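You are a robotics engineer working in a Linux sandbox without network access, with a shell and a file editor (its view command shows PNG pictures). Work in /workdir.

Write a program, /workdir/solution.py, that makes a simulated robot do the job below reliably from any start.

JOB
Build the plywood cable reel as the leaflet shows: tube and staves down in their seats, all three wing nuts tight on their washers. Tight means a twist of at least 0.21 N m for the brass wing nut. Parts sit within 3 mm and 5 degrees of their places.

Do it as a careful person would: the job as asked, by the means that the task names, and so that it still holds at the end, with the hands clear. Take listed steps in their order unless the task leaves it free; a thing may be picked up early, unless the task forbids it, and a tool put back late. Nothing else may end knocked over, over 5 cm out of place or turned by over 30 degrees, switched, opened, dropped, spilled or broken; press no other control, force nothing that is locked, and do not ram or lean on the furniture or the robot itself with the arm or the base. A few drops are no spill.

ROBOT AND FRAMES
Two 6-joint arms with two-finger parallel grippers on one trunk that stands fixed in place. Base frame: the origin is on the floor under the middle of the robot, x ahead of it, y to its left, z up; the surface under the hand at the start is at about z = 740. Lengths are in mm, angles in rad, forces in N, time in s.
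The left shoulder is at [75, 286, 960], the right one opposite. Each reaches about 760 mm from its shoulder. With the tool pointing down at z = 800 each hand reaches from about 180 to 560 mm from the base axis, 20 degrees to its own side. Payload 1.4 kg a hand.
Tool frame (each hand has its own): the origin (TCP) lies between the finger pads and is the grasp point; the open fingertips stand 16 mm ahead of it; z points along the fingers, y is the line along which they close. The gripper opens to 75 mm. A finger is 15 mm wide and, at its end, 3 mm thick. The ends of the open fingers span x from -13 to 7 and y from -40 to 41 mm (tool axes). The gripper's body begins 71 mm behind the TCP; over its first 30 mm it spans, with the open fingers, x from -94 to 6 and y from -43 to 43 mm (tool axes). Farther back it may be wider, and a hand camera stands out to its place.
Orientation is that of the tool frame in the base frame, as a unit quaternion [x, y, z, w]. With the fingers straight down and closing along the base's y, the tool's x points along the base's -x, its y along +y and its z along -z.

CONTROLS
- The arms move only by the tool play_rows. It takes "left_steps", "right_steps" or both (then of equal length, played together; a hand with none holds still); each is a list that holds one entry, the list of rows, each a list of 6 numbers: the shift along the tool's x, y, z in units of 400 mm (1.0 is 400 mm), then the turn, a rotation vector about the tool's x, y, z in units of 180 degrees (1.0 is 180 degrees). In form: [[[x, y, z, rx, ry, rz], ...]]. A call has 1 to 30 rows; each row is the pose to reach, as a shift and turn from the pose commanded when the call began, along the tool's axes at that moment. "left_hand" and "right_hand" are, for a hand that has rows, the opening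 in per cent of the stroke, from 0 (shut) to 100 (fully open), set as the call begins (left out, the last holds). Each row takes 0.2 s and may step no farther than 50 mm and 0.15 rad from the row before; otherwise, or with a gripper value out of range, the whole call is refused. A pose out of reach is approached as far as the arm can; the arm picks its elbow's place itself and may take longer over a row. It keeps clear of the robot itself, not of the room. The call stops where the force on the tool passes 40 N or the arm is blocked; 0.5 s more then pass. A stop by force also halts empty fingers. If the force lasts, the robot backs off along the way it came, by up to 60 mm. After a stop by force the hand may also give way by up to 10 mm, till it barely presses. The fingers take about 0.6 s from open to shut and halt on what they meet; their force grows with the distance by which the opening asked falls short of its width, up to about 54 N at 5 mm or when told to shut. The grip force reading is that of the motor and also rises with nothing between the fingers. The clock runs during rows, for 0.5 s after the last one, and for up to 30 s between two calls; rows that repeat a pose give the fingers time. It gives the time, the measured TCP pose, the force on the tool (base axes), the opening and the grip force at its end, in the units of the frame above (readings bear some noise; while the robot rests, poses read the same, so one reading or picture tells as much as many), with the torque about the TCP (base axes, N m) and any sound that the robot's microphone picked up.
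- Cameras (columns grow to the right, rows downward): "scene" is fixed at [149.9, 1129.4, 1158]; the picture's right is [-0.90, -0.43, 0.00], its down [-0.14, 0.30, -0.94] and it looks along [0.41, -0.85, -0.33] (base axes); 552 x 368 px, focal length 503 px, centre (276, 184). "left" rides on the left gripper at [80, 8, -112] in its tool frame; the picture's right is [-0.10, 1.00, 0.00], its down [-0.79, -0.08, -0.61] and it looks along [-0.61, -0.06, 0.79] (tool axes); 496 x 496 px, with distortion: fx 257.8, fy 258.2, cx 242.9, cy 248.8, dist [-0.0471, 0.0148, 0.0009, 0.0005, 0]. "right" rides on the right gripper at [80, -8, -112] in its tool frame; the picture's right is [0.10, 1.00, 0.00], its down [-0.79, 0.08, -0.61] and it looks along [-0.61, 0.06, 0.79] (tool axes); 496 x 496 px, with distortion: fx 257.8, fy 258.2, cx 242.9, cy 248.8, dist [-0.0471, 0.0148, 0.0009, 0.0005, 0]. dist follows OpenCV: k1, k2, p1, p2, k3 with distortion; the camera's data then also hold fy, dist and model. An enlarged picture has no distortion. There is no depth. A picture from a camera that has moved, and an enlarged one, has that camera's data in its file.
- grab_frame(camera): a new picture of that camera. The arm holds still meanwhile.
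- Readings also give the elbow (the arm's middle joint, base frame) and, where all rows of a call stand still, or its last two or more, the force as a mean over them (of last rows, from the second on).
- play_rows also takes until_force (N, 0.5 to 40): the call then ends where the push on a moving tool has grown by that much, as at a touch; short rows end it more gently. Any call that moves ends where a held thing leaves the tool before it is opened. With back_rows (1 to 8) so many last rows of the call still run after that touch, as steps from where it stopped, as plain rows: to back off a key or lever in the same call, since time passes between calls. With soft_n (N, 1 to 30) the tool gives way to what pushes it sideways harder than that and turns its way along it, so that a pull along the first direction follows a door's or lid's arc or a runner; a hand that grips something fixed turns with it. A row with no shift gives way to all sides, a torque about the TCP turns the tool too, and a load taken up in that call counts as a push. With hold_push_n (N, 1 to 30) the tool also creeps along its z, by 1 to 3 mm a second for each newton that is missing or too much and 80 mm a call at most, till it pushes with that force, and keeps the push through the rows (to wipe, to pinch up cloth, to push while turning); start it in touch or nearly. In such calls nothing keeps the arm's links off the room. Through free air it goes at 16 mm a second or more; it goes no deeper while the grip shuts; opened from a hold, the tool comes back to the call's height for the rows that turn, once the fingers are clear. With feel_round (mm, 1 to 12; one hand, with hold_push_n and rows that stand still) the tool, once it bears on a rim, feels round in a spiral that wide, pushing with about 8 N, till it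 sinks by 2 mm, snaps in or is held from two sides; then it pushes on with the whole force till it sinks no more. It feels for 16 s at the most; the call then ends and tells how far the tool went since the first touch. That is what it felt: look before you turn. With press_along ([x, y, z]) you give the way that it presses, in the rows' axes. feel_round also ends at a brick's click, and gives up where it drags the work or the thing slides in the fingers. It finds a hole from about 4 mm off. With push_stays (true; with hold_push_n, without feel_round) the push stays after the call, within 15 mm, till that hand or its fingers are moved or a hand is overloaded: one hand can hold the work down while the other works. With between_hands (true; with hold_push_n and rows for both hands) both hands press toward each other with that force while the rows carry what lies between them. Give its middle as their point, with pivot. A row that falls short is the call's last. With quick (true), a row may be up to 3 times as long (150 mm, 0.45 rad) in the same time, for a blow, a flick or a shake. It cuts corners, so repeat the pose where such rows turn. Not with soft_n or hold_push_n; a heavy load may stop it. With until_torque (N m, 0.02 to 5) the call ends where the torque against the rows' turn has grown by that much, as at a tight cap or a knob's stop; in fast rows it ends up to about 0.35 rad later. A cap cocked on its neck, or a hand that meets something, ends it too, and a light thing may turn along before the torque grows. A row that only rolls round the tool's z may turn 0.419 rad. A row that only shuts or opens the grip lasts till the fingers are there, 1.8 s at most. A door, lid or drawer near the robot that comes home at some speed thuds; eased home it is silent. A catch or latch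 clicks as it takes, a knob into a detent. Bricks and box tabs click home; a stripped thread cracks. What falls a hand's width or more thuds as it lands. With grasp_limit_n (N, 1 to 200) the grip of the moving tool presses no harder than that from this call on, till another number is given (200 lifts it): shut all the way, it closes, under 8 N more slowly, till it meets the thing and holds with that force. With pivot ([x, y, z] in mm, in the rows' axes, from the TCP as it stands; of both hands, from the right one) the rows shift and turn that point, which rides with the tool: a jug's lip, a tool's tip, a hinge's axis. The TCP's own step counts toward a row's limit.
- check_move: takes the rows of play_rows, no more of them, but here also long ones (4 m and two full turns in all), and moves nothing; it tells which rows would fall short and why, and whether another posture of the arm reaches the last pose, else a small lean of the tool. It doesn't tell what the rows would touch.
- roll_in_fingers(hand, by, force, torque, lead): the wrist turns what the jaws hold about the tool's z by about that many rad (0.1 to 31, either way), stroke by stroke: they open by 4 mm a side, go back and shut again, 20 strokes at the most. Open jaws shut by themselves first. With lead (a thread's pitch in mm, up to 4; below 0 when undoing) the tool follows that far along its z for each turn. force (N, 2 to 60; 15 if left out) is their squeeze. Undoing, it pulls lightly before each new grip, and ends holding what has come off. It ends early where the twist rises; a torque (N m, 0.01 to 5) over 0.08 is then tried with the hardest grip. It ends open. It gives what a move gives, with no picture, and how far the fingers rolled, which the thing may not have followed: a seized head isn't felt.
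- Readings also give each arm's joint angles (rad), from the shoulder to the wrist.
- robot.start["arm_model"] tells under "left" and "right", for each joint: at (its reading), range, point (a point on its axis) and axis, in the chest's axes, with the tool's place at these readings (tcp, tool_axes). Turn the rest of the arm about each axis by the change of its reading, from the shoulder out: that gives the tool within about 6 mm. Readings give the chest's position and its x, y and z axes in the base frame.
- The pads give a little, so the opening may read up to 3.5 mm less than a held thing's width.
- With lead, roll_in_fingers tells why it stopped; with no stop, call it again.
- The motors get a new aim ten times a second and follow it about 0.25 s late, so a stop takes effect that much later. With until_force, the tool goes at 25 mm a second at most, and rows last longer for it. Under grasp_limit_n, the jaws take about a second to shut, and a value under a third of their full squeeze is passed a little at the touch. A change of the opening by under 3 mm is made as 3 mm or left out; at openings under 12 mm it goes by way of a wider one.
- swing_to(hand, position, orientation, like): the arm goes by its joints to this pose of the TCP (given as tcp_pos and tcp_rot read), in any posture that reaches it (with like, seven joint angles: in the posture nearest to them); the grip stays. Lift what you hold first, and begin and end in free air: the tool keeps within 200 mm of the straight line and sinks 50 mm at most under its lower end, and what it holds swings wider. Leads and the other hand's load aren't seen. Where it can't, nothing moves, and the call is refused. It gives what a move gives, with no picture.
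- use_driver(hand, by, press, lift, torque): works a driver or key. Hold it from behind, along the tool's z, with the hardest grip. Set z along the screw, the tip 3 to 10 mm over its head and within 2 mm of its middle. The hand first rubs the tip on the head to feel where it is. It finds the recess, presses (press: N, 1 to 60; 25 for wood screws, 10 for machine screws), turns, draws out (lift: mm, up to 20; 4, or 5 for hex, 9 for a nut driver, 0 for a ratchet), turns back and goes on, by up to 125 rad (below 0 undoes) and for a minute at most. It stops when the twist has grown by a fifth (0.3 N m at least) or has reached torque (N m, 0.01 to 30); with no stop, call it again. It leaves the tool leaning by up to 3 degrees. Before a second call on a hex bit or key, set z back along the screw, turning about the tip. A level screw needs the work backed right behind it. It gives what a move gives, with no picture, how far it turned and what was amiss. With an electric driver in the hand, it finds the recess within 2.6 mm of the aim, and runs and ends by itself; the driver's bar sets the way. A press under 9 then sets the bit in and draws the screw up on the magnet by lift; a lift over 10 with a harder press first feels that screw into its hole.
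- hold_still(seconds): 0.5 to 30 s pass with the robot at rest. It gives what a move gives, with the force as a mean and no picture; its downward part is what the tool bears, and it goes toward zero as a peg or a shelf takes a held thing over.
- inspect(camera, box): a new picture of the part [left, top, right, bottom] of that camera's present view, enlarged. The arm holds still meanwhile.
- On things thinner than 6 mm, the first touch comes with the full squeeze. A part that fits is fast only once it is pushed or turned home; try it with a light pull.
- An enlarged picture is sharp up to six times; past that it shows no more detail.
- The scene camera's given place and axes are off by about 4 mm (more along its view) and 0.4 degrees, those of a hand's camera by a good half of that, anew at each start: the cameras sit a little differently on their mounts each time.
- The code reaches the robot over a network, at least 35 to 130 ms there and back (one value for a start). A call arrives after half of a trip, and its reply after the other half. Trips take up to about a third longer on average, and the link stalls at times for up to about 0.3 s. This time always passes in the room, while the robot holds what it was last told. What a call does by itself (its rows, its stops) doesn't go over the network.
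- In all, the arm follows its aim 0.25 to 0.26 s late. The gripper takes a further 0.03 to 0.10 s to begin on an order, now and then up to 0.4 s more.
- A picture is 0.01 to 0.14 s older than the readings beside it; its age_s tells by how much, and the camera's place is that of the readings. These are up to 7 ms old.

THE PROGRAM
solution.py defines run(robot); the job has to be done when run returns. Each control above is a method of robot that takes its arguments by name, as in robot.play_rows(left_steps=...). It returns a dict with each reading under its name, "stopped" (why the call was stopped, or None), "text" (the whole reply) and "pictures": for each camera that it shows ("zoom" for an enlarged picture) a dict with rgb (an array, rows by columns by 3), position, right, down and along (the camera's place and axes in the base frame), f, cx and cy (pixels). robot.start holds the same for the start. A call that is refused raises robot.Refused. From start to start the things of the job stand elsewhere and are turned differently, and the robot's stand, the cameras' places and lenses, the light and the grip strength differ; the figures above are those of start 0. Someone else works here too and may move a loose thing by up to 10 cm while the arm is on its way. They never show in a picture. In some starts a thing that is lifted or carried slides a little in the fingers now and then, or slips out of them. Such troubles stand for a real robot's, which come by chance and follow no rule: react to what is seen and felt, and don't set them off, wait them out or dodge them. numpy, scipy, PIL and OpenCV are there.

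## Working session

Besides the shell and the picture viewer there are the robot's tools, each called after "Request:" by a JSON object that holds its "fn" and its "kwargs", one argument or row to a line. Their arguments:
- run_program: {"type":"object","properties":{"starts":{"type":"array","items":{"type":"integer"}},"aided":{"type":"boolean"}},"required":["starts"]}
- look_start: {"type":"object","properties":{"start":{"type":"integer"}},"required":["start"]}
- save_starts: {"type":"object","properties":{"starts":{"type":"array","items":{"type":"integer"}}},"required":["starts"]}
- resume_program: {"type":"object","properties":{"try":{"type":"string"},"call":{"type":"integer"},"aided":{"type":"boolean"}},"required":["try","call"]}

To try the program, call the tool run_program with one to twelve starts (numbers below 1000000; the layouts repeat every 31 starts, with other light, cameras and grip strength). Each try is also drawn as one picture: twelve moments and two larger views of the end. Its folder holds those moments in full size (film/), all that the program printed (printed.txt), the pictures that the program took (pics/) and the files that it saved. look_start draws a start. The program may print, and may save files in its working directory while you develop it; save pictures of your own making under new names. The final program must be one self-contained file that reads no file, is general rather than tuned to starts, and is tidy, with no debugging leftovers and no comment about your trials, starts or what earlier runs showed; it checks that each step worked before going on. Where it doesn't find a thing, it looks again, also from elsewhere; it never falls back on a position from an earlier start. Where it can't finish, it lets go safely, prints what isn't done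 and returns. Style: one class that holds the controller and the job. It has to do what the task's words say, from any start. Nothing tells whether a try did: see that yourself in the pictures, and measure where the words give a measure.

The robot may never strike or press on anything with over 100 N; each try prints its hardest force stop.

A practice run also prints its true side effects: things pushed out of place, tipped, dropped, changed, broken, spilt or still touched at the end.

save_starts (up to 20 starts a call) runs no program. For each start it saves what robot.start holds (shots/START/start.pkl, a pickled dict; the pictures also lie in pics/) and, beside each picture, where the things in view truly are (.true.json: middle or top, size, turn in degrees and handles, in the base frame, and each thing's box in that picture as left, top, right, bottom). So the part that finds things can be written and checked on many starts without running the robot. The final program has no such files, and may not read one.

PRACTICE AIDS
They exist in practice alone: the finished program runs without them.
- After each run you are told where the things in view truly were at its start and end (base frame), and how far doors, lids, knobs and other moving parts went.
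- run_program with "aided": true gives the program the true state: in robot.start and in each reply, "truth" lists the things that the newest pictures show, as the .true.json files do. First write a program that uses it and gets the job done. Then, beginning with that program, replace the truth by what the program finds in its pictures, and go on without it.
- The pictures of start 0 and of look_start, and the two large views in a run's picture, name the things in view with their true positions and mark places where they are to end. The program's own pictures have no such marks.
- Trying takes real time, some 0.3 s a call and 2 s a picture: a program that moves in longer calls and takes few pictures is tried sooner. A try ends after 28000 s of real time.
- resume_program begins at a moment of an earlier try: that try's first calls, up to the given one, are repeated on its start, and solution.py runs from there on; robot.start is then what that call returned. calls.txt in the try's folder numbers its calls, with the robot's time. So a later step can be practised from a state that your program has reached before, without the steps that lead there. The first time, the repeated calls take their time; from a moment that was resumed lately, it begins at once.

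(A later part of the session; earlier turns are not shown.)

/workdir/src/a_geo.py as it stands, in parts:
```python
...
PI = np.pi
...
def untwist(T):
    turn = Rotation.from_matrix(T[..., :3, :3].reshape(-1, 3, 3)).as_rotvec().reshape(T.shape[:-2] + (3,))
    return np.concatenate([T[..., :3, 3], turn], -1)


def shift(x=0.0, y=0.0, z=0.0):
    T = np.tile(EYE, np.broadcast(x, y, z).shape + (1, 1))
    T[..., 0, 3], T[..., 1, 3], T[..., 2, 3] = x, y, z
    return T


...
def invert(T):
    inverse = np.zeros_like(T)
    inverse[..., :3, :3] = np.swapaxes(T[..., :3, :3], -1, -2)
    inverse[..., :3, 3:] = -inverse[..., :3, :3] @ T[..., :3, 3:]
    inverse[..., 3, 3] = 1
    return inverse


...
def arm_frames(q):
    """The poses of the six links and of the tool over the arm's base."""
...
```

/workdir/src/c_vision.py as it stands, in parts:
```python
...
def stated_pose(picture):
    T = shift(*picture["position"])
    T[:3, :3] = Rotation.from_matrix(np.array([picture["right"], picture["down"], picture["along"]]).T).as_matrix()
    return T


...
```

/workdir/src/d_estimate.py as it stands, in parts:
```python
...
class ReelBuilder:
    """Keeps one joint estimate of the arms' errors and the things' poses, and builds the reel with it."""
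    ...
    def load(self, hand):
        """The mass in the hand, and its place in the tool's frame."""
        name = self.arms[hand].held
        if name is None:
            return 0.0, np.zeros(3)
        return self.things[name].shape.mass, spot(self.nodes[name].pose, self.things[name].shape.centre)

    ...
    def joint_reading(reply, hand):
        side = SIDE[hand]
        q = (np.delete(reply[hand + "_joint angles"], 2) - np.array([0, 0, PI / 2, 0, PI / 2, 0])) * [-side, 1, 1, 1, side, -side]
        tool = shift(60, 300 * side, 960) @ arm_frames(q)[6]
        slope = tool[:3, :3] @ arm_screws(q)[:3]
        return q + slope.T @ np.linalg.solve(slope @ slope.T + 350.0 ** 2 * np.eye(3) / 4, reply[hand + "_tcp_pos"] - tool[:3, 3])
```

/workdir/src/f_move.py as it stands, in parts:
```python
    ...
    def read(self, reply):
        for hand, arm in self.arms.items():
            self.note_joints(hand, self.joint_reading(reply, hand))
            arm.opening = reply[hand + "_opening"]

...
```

```bash
cd /workdir && cat src/e_look.py
```

```text
    # ------------------------------------------------------------ looking

    def shoot(self, camera, points=None):
        """Takes a picture; with points of the room, an enlarged one of just these."""
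        if points is None:
            picture = self.robot.grab_frame(camera=camera)["pictures"][camera]
        else:
            lens = self.lenses[camera]
            pixels = np.clip(project(lens, carry(invert(self.pose(camera + " camera")), points)), 0, lens.size)
            low, high = pixels.min(0) - 12, pixels.max(0) + 12
            half = lens.size / 2 * np.clip(((high - low) / lens.size).max(), 1 / 5, 1)
            middle = np.clip((low + high) / 2, half, lens.size - half)
            frame = [int(x) for x in (*(middle - half), *(middle + half))]
            picture = self.robot.inspect(camera=camera, box=frame)["pictures"]["zoom"]
        view = make_view(camera, picture)
        if camera in SIDE:
            arm = self.arms[camera]
            self.note_joints(camera, arm_joints(invert(arm.base) @ stated_pose(picture) @ invert(arm.mount)))
        view.joints = {hand: (arm.q, arm.way.copy()) for hand, arm in self.arms.items()}
        self.orient(view)
        view.hidden = self.robot_mask(view)
        if points is None:
            self.whites[camera] = self.table_colour(view)
        view.white = self.whites[camera]
        return view

    def orient(self, view):
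        view.pose, slope = self.linearised(view.camera + " camera")
        view.up, view.spread = view.pose[2, :3], slope @ self.covariance @ slope.T

    def revisit(self, views):
        """Yields earlier pictures, each with the estimate set to the posture in which it was taken."""
        present = {hand: (arm.q, arm.way) for hand, arm in self.arms.items()}

        def assume(joints):
            for hand, (q, way) in joints.items():
                self.set_joints(hand, q)
                self.arms[hand].way = way.copy()

        try:
            for view in views:
                assume(view.joints)
                self.orient(view)
                yield view
        finally:
            assume(present)

    def robot_mask(self, view):
        mask = np.zeros(view.size[::-1], np.uint8)
        for hand, arm in self.arms.items():
            tool = invert(view.pose) @ self.pose(hand)
            for piece in gripper_pieces(arm.opening):
                corners = carry(tool, piece)
                if corners[:, 2].max() > 10:
                    cv2.fillConvexPoly(mask, cv2.convexHull(np.clip(project(view, corners), -3e4, 3e4).astype(np.int32)), 1)
            if hand != view.camera:
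                balls = self.arm_balls(hand, self.true_joints(hand, arm.q)[None], arm.opening)[0]
                balls = balls[balls[:, 3] > 8.9]
                for place, radius in zip(carry(invert(view.pose), balls[:, :3]), balls[:, 3]):
                    if place[2] > radius:
                        cv2.circle(mask, project(view, place).astype(int).tolist(), int(radius * view.f / place[2]), 1, -1)
        grow = 2 * int(np.clip(view.f / 90, 3, 16)) + 1
        return cv2.dilate(mask, np.ones((grow, grow), np.uint8)) > 0

    def table_colour(self, view):
        """The colour of the bare table, which the camera's cast and brightness are judged by."""
        x, y = np.meshgrid(np.arange(320, 760, 10.0), np.arange(-450, 700, 10.0))
        row, column, shown = pixel_at(view, project(view, carry(invert(view.pose), np.c_[x.ravel(), y.ravel(), np.full(x.size, TABLE)])))
        if shown.sum() < 50:
            return self.whites.get(view.camera, np.median(view.smooth, axis=(0, 1)))
        colours = view.smooth[row[shown], column[shown]]
        grey = colours[np.ptp(colours, axis=1) < 0.3 * colours.max(1)]
        return np.median(grey if len(grey) > 30 else colours, axis=0)

    def visible_edges(self, view, name, shape, pose):
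        """The edges of the shape, at a pose in the camera's frame, that nothing known hides."""
        edges = shape.edges[facing(shape.edges, invert(pose)[:3, 3]) & distinct(view, shape.edges, pose)]
        edges = edges[pixel_at(view, project(view, carry(pose, edges[:, 0])))[2]]
        blockers = [(shape, pose)] + [(self.things[other].shape, invert(view.pose) @ self.pose(other))
                                      for other in self.others(name)]
        for blocker, where in blockers:
            starts = carry(invert(where) @ pose, edges[:, 0] + 0.25 * (edges[:, 2] + edges[:, 3]))
            edges = edges[unblocked(starts, invert(where)[:3, 3], blocker)]
        return edges

    def measure(self, view, name, shape, pose, spread):
        """Fits the shape near a pose in the camera's frame. Gives None where too little of it is in sight."""
        edges = self.visible_edges(view, name, shape, pose)
        if len(edges) < 12:
            return None
        scale = view.f / norm(spot(pose, shape.centre))
        lever = np.c_[np.ones((1, 3)), np.full((1, 3), shape.radius * 0.7)]
        about = adjoint(shift(*-shape.centre))
        doubt = np.sqrt(np.linalg.eigvalsh(lever.T * (about @ spread @ about.T) * lever).max())
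        estimate = np.zeros(6)
        if doubt * scale > 2.5 and doubt > 0.7:
            sample = shape.edges if np.trace(spread[3:, 3:]) > 0.2 ** 2 else edges
            sample = sample[self.rng.permutation(len(sample))[:260]]
            estimate = anneal(lambda twists, tolerance: match(view, shape, sample, pose @ twist(twists), tolerance)[0],
                              shape, spread, max(0.5, 1.5 / scale), self.rng)[0]
            edges = self.visible_edges(view, name, shape, pose @ twist(estimate))
            if len(edges) < 12:
                return SimpleNamespace(quality=0.0, surprise=0.0, count=0, edges=edges, good=np.zeros(len(edges), bool), pose=pose)
        estimate, information, good = fit_edges(view, shape, edges, pose, spread, estimate, np.clip(2 * doubt * scale, 3, 7))
        fitted = pose @ twist(estimate)
        quality = good.mean() * np.clip(0.3 + 1.4 * colour_share(view, shape, fitted, edges), 0, 1)
        return SimpleNamespace(pose=fitted, twist=estimate, information=information, edges=edges, good=good,
                               count=good.sum(), quality=quality, surprise=estimate @ np.linalg.solve(spread, estimate))

    def observe(self, view, name, slack=None):
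        """Corrects the estimate by what the picture shows of a thing, allowing for the covariance slack if need be.

        Gives True where the thing is seen, False where it should be and is not, None where it is hidden.
        """
        shape, frame = self.things[name].shape, view.camera + " camera"
        self.orient(view)
        pose, slope = self.relative(name, frame)
        spread = slope @ self.covariance @ slope.T + np.diag(PICTURE_NOISE ** 2)
        fit, extra = self.measure(view, name, shape, pose, spread), 0.0
        if fit is None:
            return None
        if slack is not None and (fit.quality < 0.8 or fit.surprise > 20):
            wider = self.measure(view, name, shape, pose, spread + slack)
            if wider and (wider.quality > fit.quality + 0.08 or fit.surprise > 30):
                fit, extra = wider, slack
        self.note_fit(view, name, fit)
        if fit.quality < 0.5 or fit.surprise > 45:
            return None if len(fit.edges) < 30 else False
        self.loosen(name, extra)
        known = np.linalg.solve(spread + extra, fit.twist)
        measured = fit.pose @ twist(np.linalg.solve(fit.information + 0.02 * np.linalg.inv(spread + extra), known))
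        self.absorb(name, frame, measured, fit.information)
        return True

    def note_fit(self, view, name, fit):
        pass

    def room_spread(self, name, pose, level, height, tilt, yaw):
        """The covariance of a thing at a pose whose centre may be off by these deviations in the room's axes."""
        shape = self.shapes[kind_of(name)]
        A = adjoint(invert(pose) @ shift(*spot(pose, shape.centre)))
        return A @ np.diag(np.square([level, level, height, tilt, tilt, yaw])) @ A.T

    def register(self, name, pose, spread):
        kind = kind_of(name)
        self.things[name] = SimpleNamespace(kind=kind, shape=self.shapes[kind], lost=False, seat=None)
        self.anchor(name, None, pose, spread)

    # ------------------------------------------------------------ finding things

    def others(self, name):
        return [other for other, thing in self.things.items() if other != name and not thing.lost]

    def explained(self, view, name):
        """The pixels that other known things cover."""
        mask = np.zeros(view.size[::-1], np.uint8)
        for other in self.others(name):
            shape = self.things[other].shape
            if shape.colour is not None:
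                for part in shape.parts:
                    corners = carry(invert(view.pose) @ self.pose(other), part)
                    if corners[:, 2].min() > 10:
                        cv2.fillConvexPoly(mask, cv2.convexHull(np.rint(project(view, corners)).astype(np.int32)), 1)
        return cv2.dilate(mask, np.ones((5, 5), np.uint8)) > 0

    def overlaps(self, name, pose):
        inside = carry(pose, self.shapes[kind_of(name)].inside)
        return any(np.mean(self.things[other].shape.distance(carry(invert(self.pose(other)), inside)) < 0.5) > 0.25
                   for other in self.others(name))

    def vote(self, views, name, points, colour, doubt):
        """The share of the pictures that show a colour at points of the room; one where they are covered counts as doubt."""
        votes, voters = np.zeros(points.size // 3, np.float32), np.full(points.size // 3, 0.3, np.float32)
        for view in views:
            row, column, shown = pixel_at(view, project(view, carry(invert(view.pose), points.reshape(-1, 3))))
            covered = self.explained(view, name)[row, column]
            votes += shown * ~covered * colour_maps(view)[colour, row, column]
            voters += shown * np.where(covered, doubt, 1.0)
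        return (votes / voters).reshape(points.shape[:-1])

    def likely_places(self, views, name, rest, floor, near=None, reach=np.inf):
        """Poses on a level surface at which the pictures agree on the colour and outline of a thing, best first."""
        shape = self.shapes[kind_of(name)]
        xs, ys = MAP_AXES
        if near is not None:
            xs, ys = (axis[np.abs(axis - middle) < reach + shape.radius] for axis, middle in zip((xs, ys), near))
        if min(len(xs), len(ys)) < 3:
            return []
        grid = np.stack(np.meshgrid(xs, ys, indexing="ij"), -1)
        centred = shift(*-spot(rest, shape.centre)[:2]) @ rest
        inside, around = (carry(centred, points) for points in (shape.inside, shape.around))
        heights = np.unique(np.round(inside[:, 2] / 30), return_inverse=True)[1]
        levels = np.array([inside[heights == i, 2].mean() for i in range(heights.max() + 1)])
        around = around[np.abs(around[:, 2, None] - levels).min(1) < 6]
        points = np.array([np.dstack([grid, np.full(grid.shape[:2], floor + level)]) for level in levels])
        layers, size = self.vote(views, name, points, shape.colour, 0.3) ** 1.5, int(shape.radius / 4) + 6
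        yaws = np.arange(0, 2 * PI, PI / 12) if shape.radius > 30 and shape.period > 3 else np.zeros(1)
        scores = np.zeros((len(yaws),) + grid.shape[:2])
        for i, yaw in enumerate(yaws):
            kernels = np.zeros((len(levels), 2 * size + 1, 2 * size + 1), np.float32)
            for points, weight in ((inside, 1.0), (around, -0.6)):
                cells = np.rint(carry(turn("z", yaw), points)[:, :2] / 4).astype(int) + size
                np.add.at(kernels, (np.abs(points[:, 2, None] - levels).argmin(1), *cells.T), weight / max(1, len(points)))
            scores[i] = sum(cv2.filter2D(a, -1, k, borderType=cv2.BORDER_REPLICATE) for a, k in zip(layers, kernels))
        best = ndimage.gaussian_filter(scores.max(0), 0.7)
        peaks = np.argwhere((best == ndimage.maximum_filter(best, max(5, int(shape.radius / 10)))) & (best > 0.03))
        if not len(peaks):
            return []
        peaks = peaks[np.argsort(-best[tuple(peaks.T)])[:40]]
        poses = np.array([shift(*grid[i, j], floor) @ turn("z", yaws[scores[:, i, j].argmax()]) @ centred for i, j in peaks])
        fits, shares = np.array([match(view, shape, shape.edges[::3], invert(view.pose) @ poses, 2 + shape.radius / 20)
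                                 for view in views]).transpose(1, 0, 2)
        merits = best[tuple(peaks.T)] * ((fits * shares).sum(0) / (shares.sum(0) + 0.5)) ** 2
        return [pose for pose in poses[np.argsort(-merits)] if not self.overlaps(name, pose)]

    def best_views(self, views, name, pose, count):
        """The pictures that show most of a thing at a pose."""
        shape = self.shapes[kind_of(name)]
        merits = []
        for view in views:
            seen = invert(view.pose) @ pose
            share = len(self.visible_edges(view, name, shape, seen)) / max(1, facing(shape.edges, invert(seen)[:3, 3]).sum())
            steep = 0.4 + abs(unit(view.pose[:3, 3] - pose[:3, 3])[2])
            merits.append(share ** 2 * steep * view.f / norm(spot(seen, shape.centre)) * (share > 0.25))
        return [views[i] for i in np.argsort(merits)[::-1][:count] if merits[i] > 0.1 * max(merits)]

    def try_place(self, views, name, pose, level, height, tilt):
        """Fits a thing of unknown turn near a pose to the pictures that show it best. Gives the quality and the pose."""
        shape = self.shapes[kind_of(name)]
        views = self.best_views(views, name, pose, 3)
        round_about = shape.period < 3
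        yaw = 0.002 if round_about else 0.3 if shape.radius > 30 else 1.8
        sample = shape.edges[self.rng.permutation(len(shape.edges))[:300]]
        best = 0.0, pose

        def spread(view, pose, *deviations):
            A = adjoint(invert(pose) @ view.pose)
            return self.room_spread(name, pose, *deviations) + A @ view.spread @ A.T

        for first in views[:2]:
            seen = invert(first.pose) @ pose
            finest = max(0.5, 1.5 * norm(seen[:3, 3]) / first.f)

            def score(twists, tolerance):
                value, share = match(first, shape, sample, seen @ twist(twists), tolerance)
                return value * np.minimum(1, 3 * share)

            seen = seen @ twist(anneal(score, shape, spread(first, pose, level, height, tilt, yaw), finest, self.rng, 300)[0])
            if round_about and shape.period:
                turned = seen @ turn("z", np.arange(0, shape.period, 0.025))
                seen = turned[match(first, shape, shape.edges, turned, 1.5 * finest)[0].argmax()]
            found, qualities = first.pose @ seen, []
            for view in sorted(views, key=lambda view: view is not first):
                fit = self.measure(view, name, shape, invert(view.pose) @ found,
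                                   spread(view, found, 2.5, max(1.5, height / 2), max(0.015, tilt / 3), 0.04))
                qualities.append(fit.quality if fit else 0.0)
                if view is first and fit:
                    found = view.pose @ fit.pose
            best = max(best, (float(np.mean(qualities) + np.median(qualities)) / 2, found), key=lambda result: result[0])
            if best[0] > 0.75:
                break
        return best

    def find(self, views, name, stances, near=None, reach=np.inf):
        """Searches the pictures for a thing in each of some stances (rest, height of the floor, looseness of its tilt)."""
        shape = self.shapes[kind_of(name)]
        best = SimpleNamespace(quality=0.0)
        for rest, floor, tilt in stances:
            height = 1.0 + 60 * tilt
            for guess in self.likely_places(views, name, rest, floor, near, reach)[:4]:
                quality, pose = self.try_place(views, name, guess, 4 + shape.radius / 15, height, tilt)
                if quality > best.quality and not self.overlaps(name, pose):
                    best = SimpleNamespace(quality=quality, pose=pose, rest=rest, floor=floor, tilt=tilt, height=height)
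                if best.quality > 0.75:
                    break
            if best.quality > 0.8:
                break
        self.note_find(name, best)
        if best.quality < 0.5:
            return False
        pose = best.pose if best.tilt > 0.05 else standing(shape, best.pose, best.rest, best.floor)
        self.register(name, pose, self.room_spread(name, pose, 12, best.height / 2, best.tilt, 0.08))
        for view in self.revisit(self.best_views(views, name, pose, 9)):
            self.observe(view, name)
        for view in self.revisit(views):
            self.orient(view)
        return True

    def note_find(self, name, best):
        pass

    def map_table(self, views):
        """Notes where the table is, and where the top flange's rest may stand on it."""
        cells = np.stack(np.meshgrid(*MAP_AXES, [TABLE], indexing="ij"), -1)[:, :, 0]
        under = {name: thing.shape.distance(carry(invert(self.pose(name)), cells + (self.centre(name)[2] - TABLE) * UP))
                 for name, thing in self.things.items()}
        table = (self.vote(views, None, cells, BARE, 0.0) > 0.45) | (np.min(list(under.values()), 0) < 14)
        wood = np.minimum(*(self.vote(views, None, cells + height * UP, WOOD, 0.1) for height in (15, 24))) > 0.4
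        wood = ndimage.binary_opening(wood & (under["top"] < 130), iterations=1) | (norm((cells - self.centre("top"))[..., :2]) < 120)
        table = ndimage.binary_opening(ndimage.binary_fill_holes(ndimage.binary_closing(table | wood, iterations=3)), iterations=4)
        self.inland = ndimage.distance_transform_edt(np.pad(table, 1))[1:-1, 1:-1] * MAP_STEP
        self.off_rest = (ndimage.distance_transform_edt(~wood) - ndimage.distance_transform_edt(wood)) * MAP_STEP

    def place_board(self):
        """The washers lie in a row on ribs, on the far half of their board."""
        places = np.array([self.centre(name) for name in self.things if kind_of(name) == "washer"])
        middle = (places.max(0) + places.min(0)) / 2
        row = places[places[:, 1].argmax()] - places[places[:, 1].argmin()]
        pose = shift(*middle[:2], TABLE) @ turn("z", np.arctan2(-row[0], row[1])) @ shift(-35)
        self.register("board", pose, self.room_spread("board", pose, 1, 0.5, 0.002, 0.01))
```

```bash
cd /workdir && cat src/f_move.py src/g_plan.py src/h_job.py src/z_dev.py dev/replay.py dev/p4.py dev/t_settle.py dev/plot.py dev/mont.py
```

```text
    # ------------------------------------------------------------ moving

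    def solve(self, hand, tools):
        """The joint readings at which the tool truly stands at a pose, or at each of many."""
        true = arm_joints(invert(self.nodes[hand + " base"].pose) @ tools)
        reachable = np.isfinite(true).all(-1)
        q = true.copy()
        for _ in range(3 if true.size < 3000 else 1):
            q[reachable] += true[reachable] - self.true_joints(hand, q[reachable])
        return q

    def lag_terms(self, hand, q, way):
        """What the command must lead a joint by is made of a bias, friction, friction from weight, and the load's pull."""
        own, carried = weight_torques(q, *self.load(hand))
        return np.stack(np.broadcast_arrays(1.0, way, way * np.abs(own + carried), -carried / STIFFNESS), -1)

    def lead(self, hand, q, way):
        """The command that holds the joints at q, or just turns them the given ways."""
        return q + dot(self.lag_terms(hand, q, way), self.arms[hand].lag)

    def send(self, commands, opening=None, **options):
        """Plays rows of joint commands, for one hand or both."""
        rows = {}
        for hand, joints in commands.items():
            rows[hand], last = [], self.arms[hand].command
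            for q in np.clip(joints, LOWEST + 0.004, HIGHEST - 0.004):
                step = untwist(invert(arm_frames(last)[6]) @ arm_frames(q)[6])
                rolls_only = norm(step[:5] * [1, 1, 1, 400, 400]) < 0.01
                pieces = int(max(norm(step[:3]) / 48, norm(step[3:]) / (0.41 if rolls_only else 0.143))) + 1
                rows[hand] += [last + (q - last) * (i + 1) / pieces for i in range(pieces)]
                last = q
        length = max(map(len, rows.values()))
        rows = {hand: np.array(joints + joints[-1:] * (length - len(joints))) for hand, joints in rows.items()}
        if opening is not None:
            options.update({hand + "_hand": float(np.clip(opening / 0.75, 0, 100)) for hand in rows})
        for first in range(0, length, 30):
            for hand, joints in rows.items():
                arm, joints = self.arms[hand], joints[first:first + 30]
                steps = untwist(invert(arm_frames(arm.command)[6]) @ arm_frames(joints)[6])
                options[hand + "_steps"] = [(steps / [400, 400, 400, PI, PI, PI]).tolist()]
                arm.command = joints[-1]
            reply = self.robot.play_rows(**options)
            self.read(reply)
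            if reply["stopped"] or "out of reach" in reply["text"]:
                for hand in rows:
                    self.resync(hand)
                raise Trouble("the move was cut short: " + (reply["stopped"] or "out of reach"))

    def play(self, paths, free=True, **options):
        """Moves the hands along paths of joint readings. In free air the joints' lag is learned from the outcome."""
        commands = {}
        for hand, path in paths.items():
            ways, way, last = [], np.zeros(6), self.arms[hand].q
            for q in path:
                turning = np.abs(q - last) > PLAY
                way, last = np.where(turning, np.sign(q - last), way), np.where(turning, q, last)
                ways.append(way)
            commands[hand] = self.lead(hand, np.vstack([path, path[-1:]]), np.array(ways + ways[-1:]))
        paths = {hand: np.vstack([self.arms[hand].q, path]) for hand, path in paths.items()}
        self.send(commands, **options)
        for hand, path in paths.items():
            arm = self.arms[hand]
            for j in range(6):
                far = path[np.abs(path[:, j] - path[-1, j]) > 0.02, j]
                if len(far) and abs(arm.q[j] - far[-1]) > 0.01:
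                    arm.way[j] = np.sign(arm.q[j] - far[-1])
                    arm.extra[j] = 0
                    if free:
                        self.learn_lag(hand, j)

    def read(self, reply):
        for hand, arm in self.arms.items():
            self.note_joints(hand, self.joint_reading(reply, hand))
            arm.opening = reply[hand + "_opening"]

    def note_joints(self, hand, q):
        arm = self.arms[hand]
        moved = np.abs(q - arm.q) > 0.0007
        arm.way = np.clip(arm.way + moved * (q - arm.q) / PLAY, -1, 1)
        if moved.any():
            self.set_joints(hand, q)
        arm.q = q

    def learn_lag(self, hand, j):
        arm = self.arms[hand]
        terms = self.lag_terms(hand, arm.q, arm.way)[j]
        arm.lag_spread[j] += np.diag(np.square([0.001, 0.0003, 0, 0]))
        lever = arm.lag_spread[j] @ terms
        gain = lever / (terms @ lever + 0.004 ** 2)
        arm.lag[j] += gain * np.clip(arm.command[j] - arm.q[j] - terms @ arm.lag[j], -0.03, 0.03)
        arm.lag_spread[j] -= np.outer(gain, lever)

    def resync(self, hand):
        """After a stop the robot's own command is unknown; a swing to where the hand stands sets it again."""
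        arm = self.arms[hand]
        arm.command = arm.q
        for height in (0, 3, 8):
            command = self.lead(hand, arm.q, 0.0)
            tool = shift(z=height) @ arm.base @ arm_frames(np.clip(command, LOWEST + 0.01, HIGHEST - 0.01))[6]
            try:
                reply = self.robot.swing_to(hand=hand, position=tool[:3, 3].tolist(),
                                            orientation=Rotation.from_matrix(tool[:3, :3]).as_quat().tolist())
            except self.robot.Refused:
                continue
            self.read(reply)
            arm.command = arm.q if reply["stopped"] else arm_joints(invert(arm.base) @ tool)
            if not reply["stopped"]:
                return

    def glide(self, hand, waypoints, step=7.0, **options):
        """Moves the tool along straight lines, by about step mm a row."""
        tools, last = [], self.pose(hand)
        for goal in waypoints:
            move = untwist(invert(last) @ goal)
            count = int(max(norm(move[:3]), 200 * norm(move[3:])) / step) + 1
            tools += list(last @ twist(np.linspace(0, 1, count + 1)[1:, None] * move))
            last = goal
        path = self.solve(hand, np.array(tools))
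        if joint_slack(path).min() < -0.02:
            raise Trouble("a pose is out of reach")
        self.play({hand: path}, **options)

    def nudge(self, hand, wanted):
        """Turns sticking joints by a few mrad, with a short pulse beyond their friction, and learns what that takes."""
        arm = self.arms[hand]
        before, way = arm.q, np.sign(wanted)
        side, each = (way > 0).astype(int), np.arange(6)
        pulse = self.lead(hand, before, 1.25 * way) + way * arm.extra[each, side] + wanted / PULSE_GAIN
        self.send({hand: np.array([pulse, self.lead(hand, before + wanted, 0.0)])})
        got = way * (arm.q - before)
        short = (np.abs(wanted) - got) / PULSE_GAIN
        arm.extra[each, side] += np.abs(way) * np.where(got < 0.0005, np.clip(short, 0.003, 0.008), 0.35 * short)
        arm.extra = np.clip(arm.extra, -0.012, 0.025)

    def offsets(self, hand, goal, focus):
        """The shift and turn (room axes) from a point of the tool to its goal, and how the joints move that point."""
        tool = self.pose(hand)
        A = adjoint(invert(shift(*spot(tool, focus))) @ tool)
        return A @ untwist(invert(tool) @ goal), A @ arm_screws(self.true_joints(hand, self.arms[hand].q))

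    def settle(self, hand, goal, allowed, focus=np.zeros(3), tries=8):
        """Brings a point of the tool to its goal within what is allowed in level, height, tilt and yaw.

        Gives how many corrections that took.
        """
        weights = 1 / np.repeat(allowed, [2, 1, 2, 1])
        for count in range(tries):
            error, slope = self.offsets(hand, goal, focus)
            error, slope = weights * error, weights[:, None] * slope
            if max(norm(error[:2]), abs(error[2]), norm(error[3:5]), abs(error[5])) < 1:
                return count
            steps = np.linalg.pinv(slope * JOINT_SETS[:, None], 1e-6) @ error * JOINT_SETS
            noise = norm(slope.T) * (PULSE_NOISE * JOINT_SETS + 0.25 * np.abs(steps))
            step = steps[np.argmin(norm(steps @ slope.T - error) ** 2 + norm(noise) ** 2)]
            if np.abs(step).max() > 0.03:
                self.glide(hand, [goal])
            else:
                self.nudge(hand, step * min(1, 0.014 / np.abs(step).max()))
        return tries

    def paced(self, corners, first=12.0, last=8.0, fastest=42.0):
        """Rows along straight lines in joint space, short near both ends; a radian counts as 330 mm."""
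        fine = np.vstack([corners[:1]] + [np.linspace(a, b, 21)[1:] for a, b in zip(corners, corners[1:])])
        tools = arm_frames(fine)[6]
        steps = untwist(invert(tools[:-1]) @ tools[1:])
        along = np.r_[0, np.cumsum(np.maximum(norm(steps[:, :3]), 330 * norm(steps[:, 3:])) + 1e-6)]
        rate = 1 / np.minimum(np.minimum(first + along, last + (along[-1] - along)), fastest)
        time = np.r_[0, np.cumsum(np.diff(along) * (rate[1:] + rate[:-1]) / 2)]
        moments = np.linspace(0, time[-1], int(time[-1] + 0.7) + 2)[1:] if time[-1] > 1 else time[-1:]
        return np.array([np.interp(moments, time, joint) for joint in fine.T]).T

    # ------------------------------------------------------------ planning

    def arm_balls(self, hand, true, opening):
        """Balls (x, y, z, radius) in the room that cover the arm, for each of many true joint positions."""
        base = self.nodes[hand + " base"].pose
        frames = [base @ frame for frame in arm_frames(true)]
        gripper = gripper_balls(hand, opening)
        places = [carry(frames[6], gripper[:, :3])] + [spot(frames[i], np.array(at))[:, None] for i, at, _ in ARM_BALLS]
        radii = np.r_[gripper[:, 3], [radius for _, _, radius in ARM_BALLS]]
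        return np.dstack([np.concatenate(places, 1), np.tile(radii, (len(true), 1))])

    # ------------------------------------------------------------ the job

    def survey_pictures(self):
        """Pictures of the whole table, from both hands high above it and from the scene camera."""
        views = []
        for stations in zip(*SURVEY_STATIONS.values()):
            paths = {}
            for hand, (heading, radius, height, lean, roll) in zip(SURVEY_STATIONS, stations):
                goal = arm_joints(pointing(polar(radius, heading, height - 960), heading, lean, roll))
                paths[hand] = self.paced(np.array([self.arms[hand].q, goal]), 30, 15)
            self.play(paths, opening=75)
            views += [self.shoot(hand) for hand in SIDE]
        return views + [self.shoot("scene")]



# ================================================================ development harness (not part of the final program)
import os, pickle, time, json, traceback
np.set_printoptions(precision=2, suppress=True, linewidth=220)
cv2.setNumThreads(1)


class Recorder:
    def __init__(self, robot):
        self.real, self.start, self.Refused = robot, robot.start, robot.Refused
        self.log, self.n, self.t, self.truth, self.shots, self.last = [], 0, 0.0, None, 0, robot.start

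    def __getattr__(self, name):
        def call(**k):
            self.n += 1
            r = getattr(self.real, name)(**k)
            e = dict(r)
            e['pictures'] = {c: {a: b for a, b in p.items() if a != 'rgb'} for c, p in r.get('pictures', {}).items()}
            self.shots += len(e['pictures'])
            self.log.append((name, k, e))
            self.t = r.get('t', self.t)
            self.truth = r.get('truth', self.truth)
            if 'left_tcp_pos' in r: self.last = r
            if r.get('stopped'): print('   STOP', self.n, r['stopped'])
            if name == 'play_rows':
                extra = [l for l in r['text'].split('\n') if not l.startswith(('left_', 'right_', 'chest', 't:')) and 'allow a turn' not in l and l.strip()]
                if extra: print('   TEXT', self.n, ' | '.join(extra)[:260])
            return r
        return call


class Dev(ReelBuilder):
    def __init__(self, robot):
        super().__init__(robot)
        self.fits = []

    def say(self, *a):
        print('[%d %.0fs]' % (self.robot.n, self.robot.t), *a, flush=True)

    def shoot(self, camera, points=None):
        view = super().shoot(camera, points)
        view.n, view.shot = self.robot.n, self.robot.shots
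        return view

    def note_fit(self, view, name, fit):
        self.fits.append(dict(n=view.n, shot=view.shot, name=name, camera=view.camera, quality=fit.quality, surprise=fit.surprise, pose=fit.pose, cam=view.pose,
                              px=project(view, carry(fit.pose, fit.edges[:, 0])).astype(np.float32), good=fit.good, info=getattr(fit, 'information', None),
                              joints=view.joints, load={h: self.load(h) for h in SIDE}))

    def note_find(self, name, best):
        self.finds = getattr(self, 'finds', []) + [(name, round(best.quality, 2))]

    def dump(self):
        start = {k: v for k, v in self.robot.start.items()}
        pickle.dump(dict(start=start, log=self.robot.log, fits=self.fits), open('log.pkl', 'wb'))

    def snapshot(self, tag=''):
        state = {k: v for k, v in self.__dict__.items() if k not in ('robot', 'shapes', 'fits', 'things')}
        state['things'] = {n: SimpleNamespace(**{k: v for k, v in vars(t).items() if k != 'shape'}) for n, t in self.things.items()}
        state['lenses'] = {c: SimpleNamespace(f=v.f, centre=v.centre, size=v.size) for c, v in self.lenses.items()}
        pickle.dump(state, open('snap_%04d.pkl' % self.robot.n, 'wb'))
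        self.say('SNAP', tag)

    @classmethod
    def restore(cls, robot, path):
        self = cls.__new__(cls)
        self.__dict__.update(pickle.load(open(path, 'rb')))
        self.robot, self.fits = robot, []
        self.shapes = {kind: make() for kind, make in KINDS.items()}
        for t in self.things.values(): t.shape = self.shapes[t.kind]
        robot.n = int(path[-8:-4])
        return self


import time,sys,glob,json,pickle,os
sys.path.insert(0,'/workdir/dev')
for f in sorted(glob.glob('/workdir/src/*.py')): 
    pass
_src=''.join(open(f).read() for f in sorted(glob.glob('/workdir/src/[a-z]_*.py')))
open('/tmp/all_%d.py'%os.getpid(),'w').write(_src)
exec(compile(_src,'/tmp/all_%d.py'%os.getpid(),'exec'))
from mont import mont
class Replay:
    class Refused(Exception): pass
    def __init__(self,run):
        d=pickle.load(open(run+'/log.pkl','rb')); self.start=d['start']; self.log=d['log']; self.i=0
        self.pics=[f for f in sorted(glob.glob(run+'/pics/*.png')) if not os.path.basename(f).startswith('000')]; self.k=0
    def __getattr__(self,name):
        def call(**k):
            n,a,r=self.log[self.i]; self.i+=1
            assert n==name,(n,name,self.i)
            r=dict(r); r['pictures']={c:dict(p) for c,p in r.get('pictures',{}).items()}
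            for p in r['pictures'].values():
                p['rgb']=cv2.imread(self.pics[self.k])[:,:,::-1].copy(); self.k+=1
            return r
        return call
NAMES={'bottom flange with tie rods':'reel','arbor tube':'tube','drum stave':'stave','top flange':'top','hub plate':'hub','wide washer':'washer','brass wing nut':'nut','hardware board':'board'}
def truth(start):
    out={}
    for f in glob.glob(f'/workdir/shots/{start%31}/pics/*.true.json'):
        for t in json.load(open(f))['things']: out[(t['name'],tuple(t['centre']))]=t
    return list(out.values())
def run_truth(b):
    out={}
    for r in [b.robot.start]+[e[2] for e in b.robot.log]:
        for t in r.get('truth',[]): out[(t['name'],tuple(t['centre']))]=t
    return list(out.values())
def bbox_centre(b,name):
    sh=b.things[name].shape; return spot(b.pose(name),(sh.low+sh.high)/2)
def compare(b,tr):
    out=[]; off=bbox_centre(b,'reel')-[x for x in tr if NAMES.get(x['name'])=='reel'][0]['centre']
    for name,t in b.things.items():
        c=bbox_centre(b,name)-off*(name!='reel'); cand=[x for x in tr if NAMES.get(x['name'])==t.kind]
        if not cand: out.append(f'{name}: ? {c.round()}'); continue
        x=min(cand,key=lambda x:norm(x['centre']-c)); P=b.pose(name)
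        yaw=np.degrees(np.arctan2(P[1,0],P[0,0])); tilt=np.degrees(np.arccos(np.clip(P[2,2],-1,1)))
        e=c-x['centre']; dy={'reel':wrap(yaw-x['yaw']+90,120),'stave':wrap(yaw-x['yaw'],360),'nut':wrap(yaw-x['yaw']-90,360),'top':wrap(yaw-x['yaw']+90,120),'hub':wrap(yaw-x['yaw']+90,120)}.get(t.kind,0)
        if norm(e)>3.5 or abs(dy)>4 or abs(tilt-x['tilt'])>3: out.append(f"{name}:{e.round().astype(int).tolist()} dy{dy:.0f} t{tilt:.0f}/{x['tilt']}")
    return out
def overlay(b,v,k=1):
    im=cv2.resize(v.rgb,None,fx=k,fy=k,interpolation=cv2.INTER_CUBIC)
    for name,t in b.things.items():
        Z=invert(v.pose)@b.pose(name); e=b.visible_edges(v,name,t.shape,Z)
        for u in project(v,carry(Z,e[:,0])): cv2.circle(im,tuple(int(x*4) for x in ((u+.5)*k-.5)),3,(0,255,0),-1,cv2.LINE_AA,2)
    return im
exec(open('/workdir/dev/replay.py').read())
for s in map(int,sys.argv[1:]):
    b=Dev(Recorder(Replay(glob.glob(f'/workdir/runs/01[012]_start{s}')[0]))); views=b.survey_pictures()
    t0=time.time(); S=b.shapes
    b.find(views,'reel',[(S['reel'].rests[0],TABLE,0.002)])
    b.find(views,'top',[(S['top'].rests[0],TABLE,0.12)])
    for i in range(3): b.find(views,f'stave {i}',[(EYE,TABLE,0.004)])
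    b.find(views,'hub',[(EYE,TABLE,0.004)])
    b.find(views,'tube',[(EYE,TABLE,0.004)])
    for i in range(3): b.find(views,f'washer {i}',[(EYE,TABLE+16,0.01)])
    b.place_board()
    for i in range(3): b.find(views,f'nut {i}',[(S['nut'].rests[0],TABLE+2,0.04)])
    b.map_table(views)
    os.makedirs(f'/workdir/snaps/{s}',exist_ok=True); os.chdir(f'/workdir/snaps/{s}'); b.snapshot()
    im=np.zeros(b.inland.shape+(3,),np.uint8); im[b.inland>0]=90; im[b.off_rest<0]=(200,120,0)
    im=cv2.resize(im,None,fx=2,fy=2,interpolation=cv2.INTER_NEAREST)
    for n,t in b.things.items():
        for p in carry(b.pose(n),t.shape.outline): cv2.circle(im,(int((p[1]+620)/2),int((p[0]-150)/2)),0,(255,255,0) if t.kind=='nut' else (0,255,0),-1)
    cv2.circle(im,(int(920/2),int(-90/2)),int(375/2),(255,0,0),1)
    cv2.imwrite(f'/workdir/v/m{s}.png',im[::-1,::-1,::-1])
def run(robot):
    b = Dev(Recorder(robot))
    try:
        views = b.survey_pictures(); S = b.shapes
        b.find(views, 'reel', [(S['reel'].rests[0], TABLE, 0.002)])
        b.find(views,'top',[(S['top'].rests[0],TABLE,0.12)])
        h = 'left'; arm = b.arms[h]
        rng = np.random.default_rng(1)
        c = b.centre('reel'); d = c[:2] - [60, 300]; head = np.arctan2(d[1], d[0])
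        for lean, roll in ((0.1, 0), (0.5, 0.0)):
            P = pointing([*(np.array([60, 300]) + unit(d) * min(norm(d) - 20, 410 + 100 * lean)), 935], head, lean, roll)
            b.play({h: b.paced(np.array([arm.q, b.solve(h, P)]))})
            print('arrive', (arm.q - b.solve(h, P)) * 1000)
            b.observe(b.shoot(h), 'reel')
            for k in range(8):
                G = shift(*rng.normal(size=3) * (2.5 if k % 2 else 0.8)) @ P
                out = []
                for it in range(3):
                    e0 = b.offsets(h, G, np.zeros(3))[0]
                    n = b.settle(h, G, (0.25, 1.5, 0.015, 0.015))
                    R0 = invert(b.pose(h)) @ b.pose('reel')
                    if n == 0: break
                    b.observe(b.shoot(h), 'reel'); R1 = invert(b.pose(h)) @ b.pose('reel')
                    out.append('%.1f n%d vis %s' % (norm(e0[:2]), n, untwist(R1 @ invert(R0))[:3]))
                print(' | '.join(out))
                P = G
            print(arm.extra.T * 1000); print(arm.errors[3] * 1000)
        b.shoot(h, carry(b.pose('reel'), ROD_PLACES[:1] + 140 * UP))
        b.shoot(h, carry(b.pose('reel'), ROD_PLACES[1:2] + 140 * UP))
    finally:
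        b.dump()
import cv2,numpy as np
COL=[(200,60,0),(0,0,220),(0,150,0),(0,140,200),(150,0,150)]
def panel(series,w=800,h=170,title='',scatter=False):
    im=np.full((h,w,3),255,np.uint8)
    S=[(np.arange(len(s)),np.asarray(s,float)) if not isinstance(s,tuple) else (np.asarray(s[0],float),np.asarray(s[1],float)) for s in series]
    x0,x1=min(x.min() for x,y in S),max(x.max() for x,y in S); y0,y1=min(y.min() for x,y in S),max(y.max() for x,y in S)
    if y1==y0: y1+=1
    X=lambda x:(45+(x-x0)/(x1-x0+1e-9)*(w-55)).astype(int); Y=lambda y:(h-14-(y-y0)/(y1-y0)*(h-24)).astype(int)
    def ticks(a,b):
        st=10**np.floor(np.log10((b-a)/3+1e-12)); st*=5 if (b-a)/st>18 else 2 if (b-a)/st>8 else 1; return np.arange(np.ceil(a/st)*st,b,st)
    for t in ticks(y0,y1): cv2.line(im,(45,int(Y(t))),(w,int(Y(t))),(220,)*3); cv2.putText(im,'%g'%round(t,6),(2,int(Y(t))+4),0,.35,(0,0,0))
    for t in ticks(x0,x1): cv2.line(im,(int(X(t)),0),(int(X(t)),h-12),(235,)*3); cv2.putText(im,'%g'%round(t,6),(int(X(t))-6,h-2),0,.33,(0,0,0))
    for (x,y),c in zip(S,COL):
        p=np.c_[X(x),Y(y)].astype(np.int32)
        if not scatter: cv2.polylines(im,[p],False,c,1,cv2.LINE_AA)
        for u in p: cv2.circle(im,tuple(int(v) for v in u),2,c,-1)
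    cv2.putText(im,title,(50,12),0,.45,(0,0,0)); return im
def save(panels,cols=1,out='/workdir/v/a.png'):
    while len(panels)%cols: panels.append(np.full_like(panels[0],255))
    cv2.imwrite(out,np.vstack([np.hstack(panels[i:i+cols]) for i in range(0,len(panels),cols)]))
import sys,cv2,numpy as np,os
def mont(ims,cols=3,out='/workdir/v/a.png',size=None,labels=None):
    L=[]
    for i,im in enumerate(ims):
        lab=labels[i] if labels else None
        if isinstance(im,str):
            lab=lab or (im.split('/')[-3][-7:]+' '+os.path.basename(im)[:-4] if im.count('/')>1 else im); im=cv2.imread(im)
        else: im=np.ascontiguousarray(im[:,:,::-1]) if im.ndim==3 else cv2.cvtColor(im,cv2.COLOR_GRAY2BGR)
        if size: im=cv2.resize(im,None,fx=size/im.shape[1],fy=size/im.shape[1],interpolation=cv2.INTER_AREA if size<im.shape[1] else cv2.INTER_CUBIC)
        if lab: cv2.putText(im,str(lab),(4,14),0,0.45,(0,255,255),1)
        L.append(im)
    H=max(i.shape[0] for i in L);W=max(i.shape[1] for i in L)
    cols=min(cols,len(L));rows=-(-len(L)//cols)
    g=np.zeros((rows*H,cols*W,3),np.uint8)
    for i,im in enumerate(L): g[i//cols*H:i//cols*H+im.shape[0],i%cols*W:i%cols*W+im.shape[1]]=im
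    cv2.imwrite(out,g)
if __name__=='__main__':
    mont(sys.argv[3:],int(sys.argv[1]),size=int(sys.argv[2]) or None)
```

View /workdir/start0/pics/000_scene.png

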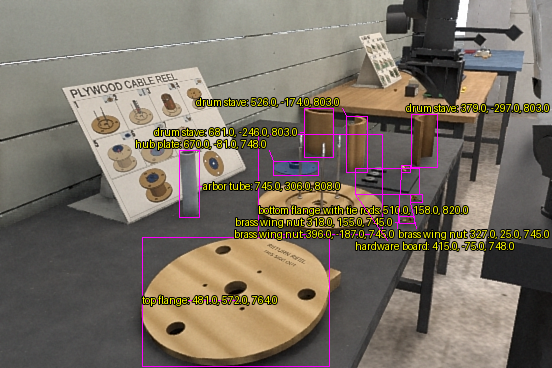

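```bash
cd /workdir && ls runs runs/013_start5 runs/013_start5/pics | head -120; cat runs/013_start5/printed.txt | head -60; python3 dev/mont.py 4 380 $(ls runs/013_start5/pics/*.png | tail -2) $(ls runs/013_start26/pics/*.png | tail -2)
```

```text
runs:
003_start4
004_start4
005_start10
005_start13
005_start4
005_start5
005_start6
005_start7
006_start2
006_start20
006_start6
006_start8
007_start4
008_start4
009_start0
009_start12
009_start26
009_start5
010_start0
010_start1
010_start10
010_start11
010_start2
010_start3
010_start4
010_start5
010_start6
010_start7
010_start8
010_start9
011_start26
011_start5
012_start26
012_start5
013_start26
013_start5

runs/013_start5:
calls.txt
film
film.png
log.pkl
pics
printed.txt
solution.py

runs/013_start5/pics:
000_left.json
000_left.png
000_right.json
000_right.png
000_scene.json
000_scene.png
002_left.json
002_left.png
003_right.json
003_right.png
006_left.json
006_left.png
007_right.json
007_right.png
009_left.json
009_left.png
010_right.json
010_right.png
012_left.json
012_left.png
013_right.json
013_right.png
016_left.json
016_left.png
017_right.json
017_right.png
019_left.json
019_left.png
020_right.json
020_right.png
021_scene.json
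021_scene.png
024_left.json
024_left.png
029_left.json
029_left.png
039_left.json
039_left.png
049_left.json
049_left.png
060_left.json
060_left.png
071_left.json
071_left.png
081_left.json
081_left.png
092_left.json
092_left.png
099_left.json
099_left.png
102_left.json
102_left.png
106_left.json
106_left.png
109_left.json
109_left.png
116_left.json
116_left.png
118_left.json
118_left.png
123_left.json
123_left.png
125_left.json
125_left.png
134_left.json
134_left.png
145_left.json
145_left.png
155_left.json
155_left.png
165_left.json
165_left.png
arrive [-0.24  0.62  4.71 -5.75 -0.33  0.52]
0.4 n4 vis [-0.02  0.05 -0.24]
3.9 n7 vis [ 0.68  0.62 -0.1 ] | 0.9 n8 vis [0.15 0.1  0.18] | 0.4 n8 vis [ 0.21 -0.01 -0.03]
0.8 n8 vis [ 0.    0.07 -0.03] | 0.1 n8 vis [ 0.15  0.21 -0.08] | 0.1 n8 vis [ 0.12 -0.04  0.13]
0.7 n5 vis [0.29 0.33 0.13] | 0.6 n2 vis [ 0.01  0.04 -0.21]
0.6 n2 vis [ 0.19  0.04 -0.05] | 0.4 n2 vis [ 0.   -0.08 -0.11]
1.5 n5 vis [ 0.13  0.15 -0.04] | 0.4 n1 vis [ 0.1   0.15 -0.02]
0.5 n3 vis [ 0.4  -0.05  0.04] | 0.6 n1 vis [ 0.33 -0.08  0.01] | 0.5 n7 vis [ 0.07 -0.04 -0.04]
3.5 n8 vis [-0.2  -0.34  0.19] | 0.2 n8 vis [ 0.06  0.01 -0.26] | 0.1 n8 vis [ 0.15 -0.08 -0.17]
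[[ 0.    7.03  0.    3.32  0.    2.44]
 [ 0.   16.    0.    0.62 -2.28  4.51]]
[-1.88 -0.77 -0.13 -0.3  -1.05 -0.49]
arrive [ 1.45  3.04 -8.47 11.68  0.26 -0.48]
3.9 n8 vis [ 0.17  0.27 -0.01] | 0.4 n8 vis [ 0.34 -0.37  0.02] | 0.4 n8 vis [ 0.27 -0.43 -0.13]
1.5 n8 vis [0.34 0.16 0.07] | 0.5 n8 vis [ 0.25 -0.18 -0.06] | 0.2 n8 vis [ 0.07 -0.41 -0.03]
1.9 n8 vis [0.35 0.02 0.14] | 0.3 n8 vis [0.32 0.34 0.02] | 0.4 n8 vis [ 0.03  0.59 -0.1 ]
5.6 n3 vis [ 0.4  -0.12 -0.03] | 0.6 n4 vis [ 0.42 -0.08 -0.13] | 0.5 n7 vis [ 0.32 -0.28 -0.1 ]
1.7 n2 vis [ 0.37  0.04 -0.05]
3.1 n8 vis [ 0.24 -0.05 -0.58] | 0.3 n8 vis [ 0.42 -0.12 -0.17] | 0.8 n8 vis [0.39 0.22 0.1 ]
0.5 n8 vis [ 0.34  0.02 -0.17] | 0.2 n8 vis [0.26 0.03 0.07] | 0.2 n8 vis [ 0.3  -0.26  0.07]
0.2 n8 vis [ 0.34 -0.2   0.09] | 0.2 n8 vis [ 0.1   0.03 -0.21] | 0.5 n8 vis [ 0.11  0.02 -0.34]
[[ 0.    1.85  0.    6.96 -1.93  1.59]
 [ 0.   12.43  0.   13.16  3.46  4.38]]
[-1.71 -0.7  -0.25 -0.29 -0.13 -0.14]
```

View /workdir/v/a.png

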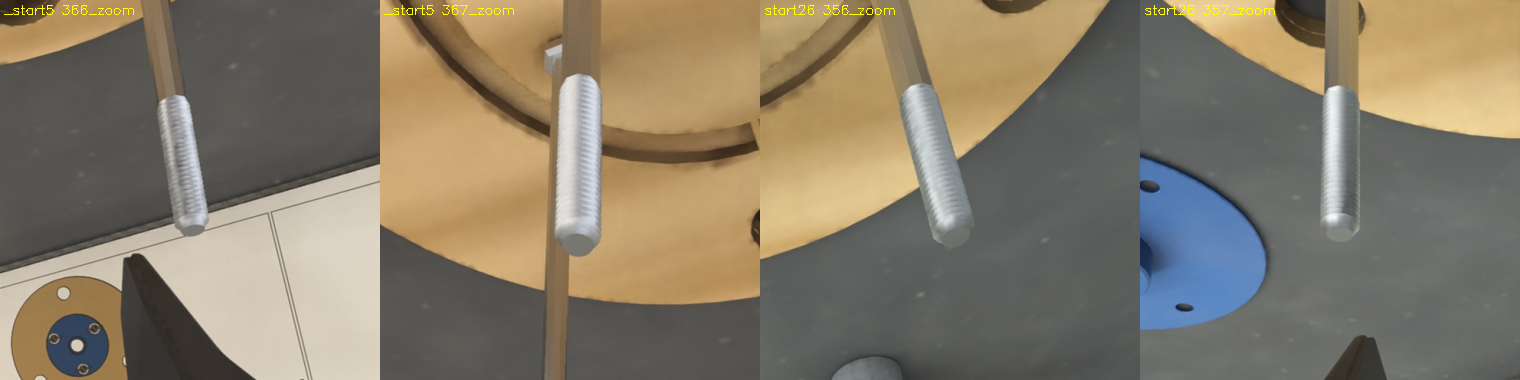

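```bash
cd /workdir && cat > dev/an7.py <<'E'
exec(open('/workdir/dev/replay.py').read())
for run in ('runs/013_start5','runs/013_start26'):
    d=pickle.load(open(run+'/log.pkl','rb')); h='left'; base=shift(60,300,960)
    rows=[];res=[];last=None
    for n,k,r in d['log']:
        if 'left_tcp_pos' in r:
            q=(np.delete(r[h+"_joint angles"],2)-np.array([0,0,PI/2,0,PI/2,0]))*[-1,1,1,1,1,-1]
            res.append(r['left_tcp_pos']-(base@arm_frames(q)[6])[:3,3]); last=r
        if n in('grab_frame',) and k['camera']=='left':
            q=ReelBuilder.joint_reading(last,h)
            rows.append(invert(base@arm_frames(q)[6])@stated_pose(r['pictures']['left'])); keys=list(r.keys()); p=r['pictures']['left']
    res=np.array(res); print('fk res',res.mean(0),res.std(0), res[:6])
    m0=invert(base@arm_frames(ReelBuilder.joint_reading(d['start'],h))[6])@stated_pose(d['start']['pictures']['left'])
    e=untwist(np.array(rows)@invert(m0))*[1,1,1,1000,1000,1000]; print(e.mean(0),e.std(0)); print(e[:12])
print(keys,{k:v for k,v in p.items()})
print(last['text'])
E
python3 dev/an7.py
```

```text
fk res [-0.   -0.08  0.03] [0.26 0.25 0.32] [[-0.48 -0.23 -0.04]
 [ 0.15  0.41  0.44]
 [-0.09 -0.07  0.15]
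 [ 0.26  0.11  0.03]
 [-0.18  0.23  0.41]
 [ 0.16  0.04 -0.01]]
[-0.18  0.04  0.15  0.5   0.1   0.48] [0.23 0.18 0.15 0.69 0.56 0.9 ]
[[-0.41  0.46  0.19 -0.34  2.08  1.53]
 [-0.17 -0.01  0.41  0.91  0.89 -0.35]
 [-0.3   0.12  0.04  0.68 -0.26  1.51]
 [-0.49  0.16  0.16  1.19 -0.62  1.  ]
 [ 0.68  0.14 -0.06  3.35 -0.82 -2.78]
 [ 0.74  0.67  0.18 -1.33  1.25 -0.66]
 [-0.28  0.23  0.05 -0.04 -0.74  0.6 ]
 [-0.24 -0.24  0.3   0.62 -0.09 -0.17]
 [-0.1   0.11  0.29  0.38  0.38  0.19]
 [-0.29 -0.3  -0.01  0.02  0.06  0.63]
 [-0.14 -0.04  0.    0.04 -0.26  0.11]
 [-0.04  0.07  0.01 -0.03  0.17  1.07]]
fk res [ 0.01 -0.01  0.02] [0.24 0.22 0.24] [[-0.29 -0.27  0.06]
 [ 0.03  0.31  0.17]
 [-0.41 -0.08 -0.09]
 [ 0.13  0.34  0.05]
 [ 0.34 -0.24  0.44]
 [ 0.17  0.11 -0.06]]
[-0.45 -0.1   0.29 -0.27 -0.58  1.7 ] [0.18 0.18 0.18 0.49 0.51 0.71]
[[-0.53  0.15  0.26 -0.3  -0.67  1.84]
 [-0.74 -0.2   0.38 -0.53 -1.98  1.99]
 [-0.34  0.11  0.16 -0.11 -0.38  1.57]
 [-0.31 -0.2   0.35 -0.03 -0.62  2.26]
 [ 0.22 -0.58  0.39  1.02 -0.37  1.96]
 [-0.38 -0.37  0.22  0.44  0.07  2.34]
 [-0.49 -0.11 -0.08 -1.08 -0.81  1.41]
 [-0.35 -0.01  0.06 -1.15 -0.13  1.14]
 [-0.31  0.02  0.03 -0.33 -0.28  0.37]
 [-0.27 -0.39  0.12  0.24 -0.71  2.19]
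 [-0.52 -0.21  0.33 -0.01 -0.51  2.16]
 [-0.54 -0.14  0.45  0.23 -0.52  1.68]]
['stopped', 'text', 'taken', 'truth', 'pictures'] {'position': array([260.9, 250.7, 994.7]), 'right': array([0.31, 0.95, 0.1 ]), 'down': array([ 0.4 , -0.23,  0.89]), 'along': array([ 0.86, -0.24, -0.45]), 'f': 257.8, 'cx': 242.9, 'cy': 248.8, 'fy': 258.2, 'dist': array([-0.05,  0.01,  0.  ,  0.  ,  0.  ]), 'model': 'radial', 'age_s': 0.029}
t: 284.2
left_tcp_pos: [376.5, 219.8, 927.8]
left_tcp_rot: [0.118, 0.967, 0.002, 0.224]
left_ft_force: [1.7, 0.3, -1.0]
left_ft_torque: [0.05, -0.03, -0.04]
left_opening: 75.0
left_grip_force: 0.0
left_joint angles: [0.283, -0.009, 0.0, 2.065, 0.641, 1.646, 0.024]
left_elbow: [76.9, 294.9, 1224.1]
right_tcp_pos: [289.3, -110.7, 1003.9]
right_tcp_rot: [-0.434, 0.899, 0.011, 0.052]
right_ft_force: [1.4, 1.1, 0.3]
right_ft_torque: [0.03, 0.02, -0.02]
right_opening: 75.0
right_grip_force: 0.1
right_joint angles: [0.721, 0.169, 0.0, 1.536, 1.333, 1.576, -0.18]
right_elbow: [108.1, -258.2, 1219.9]
left joints allow a turn about the tool's z of: [2.094, -2.094]
chest position: [0.0, 0.0, 959.8]
chest axes: [[1.0, 0.0, 0.0], [0.0, 1.0, 0.0], [0.0, 0.0, 1.0]]
```

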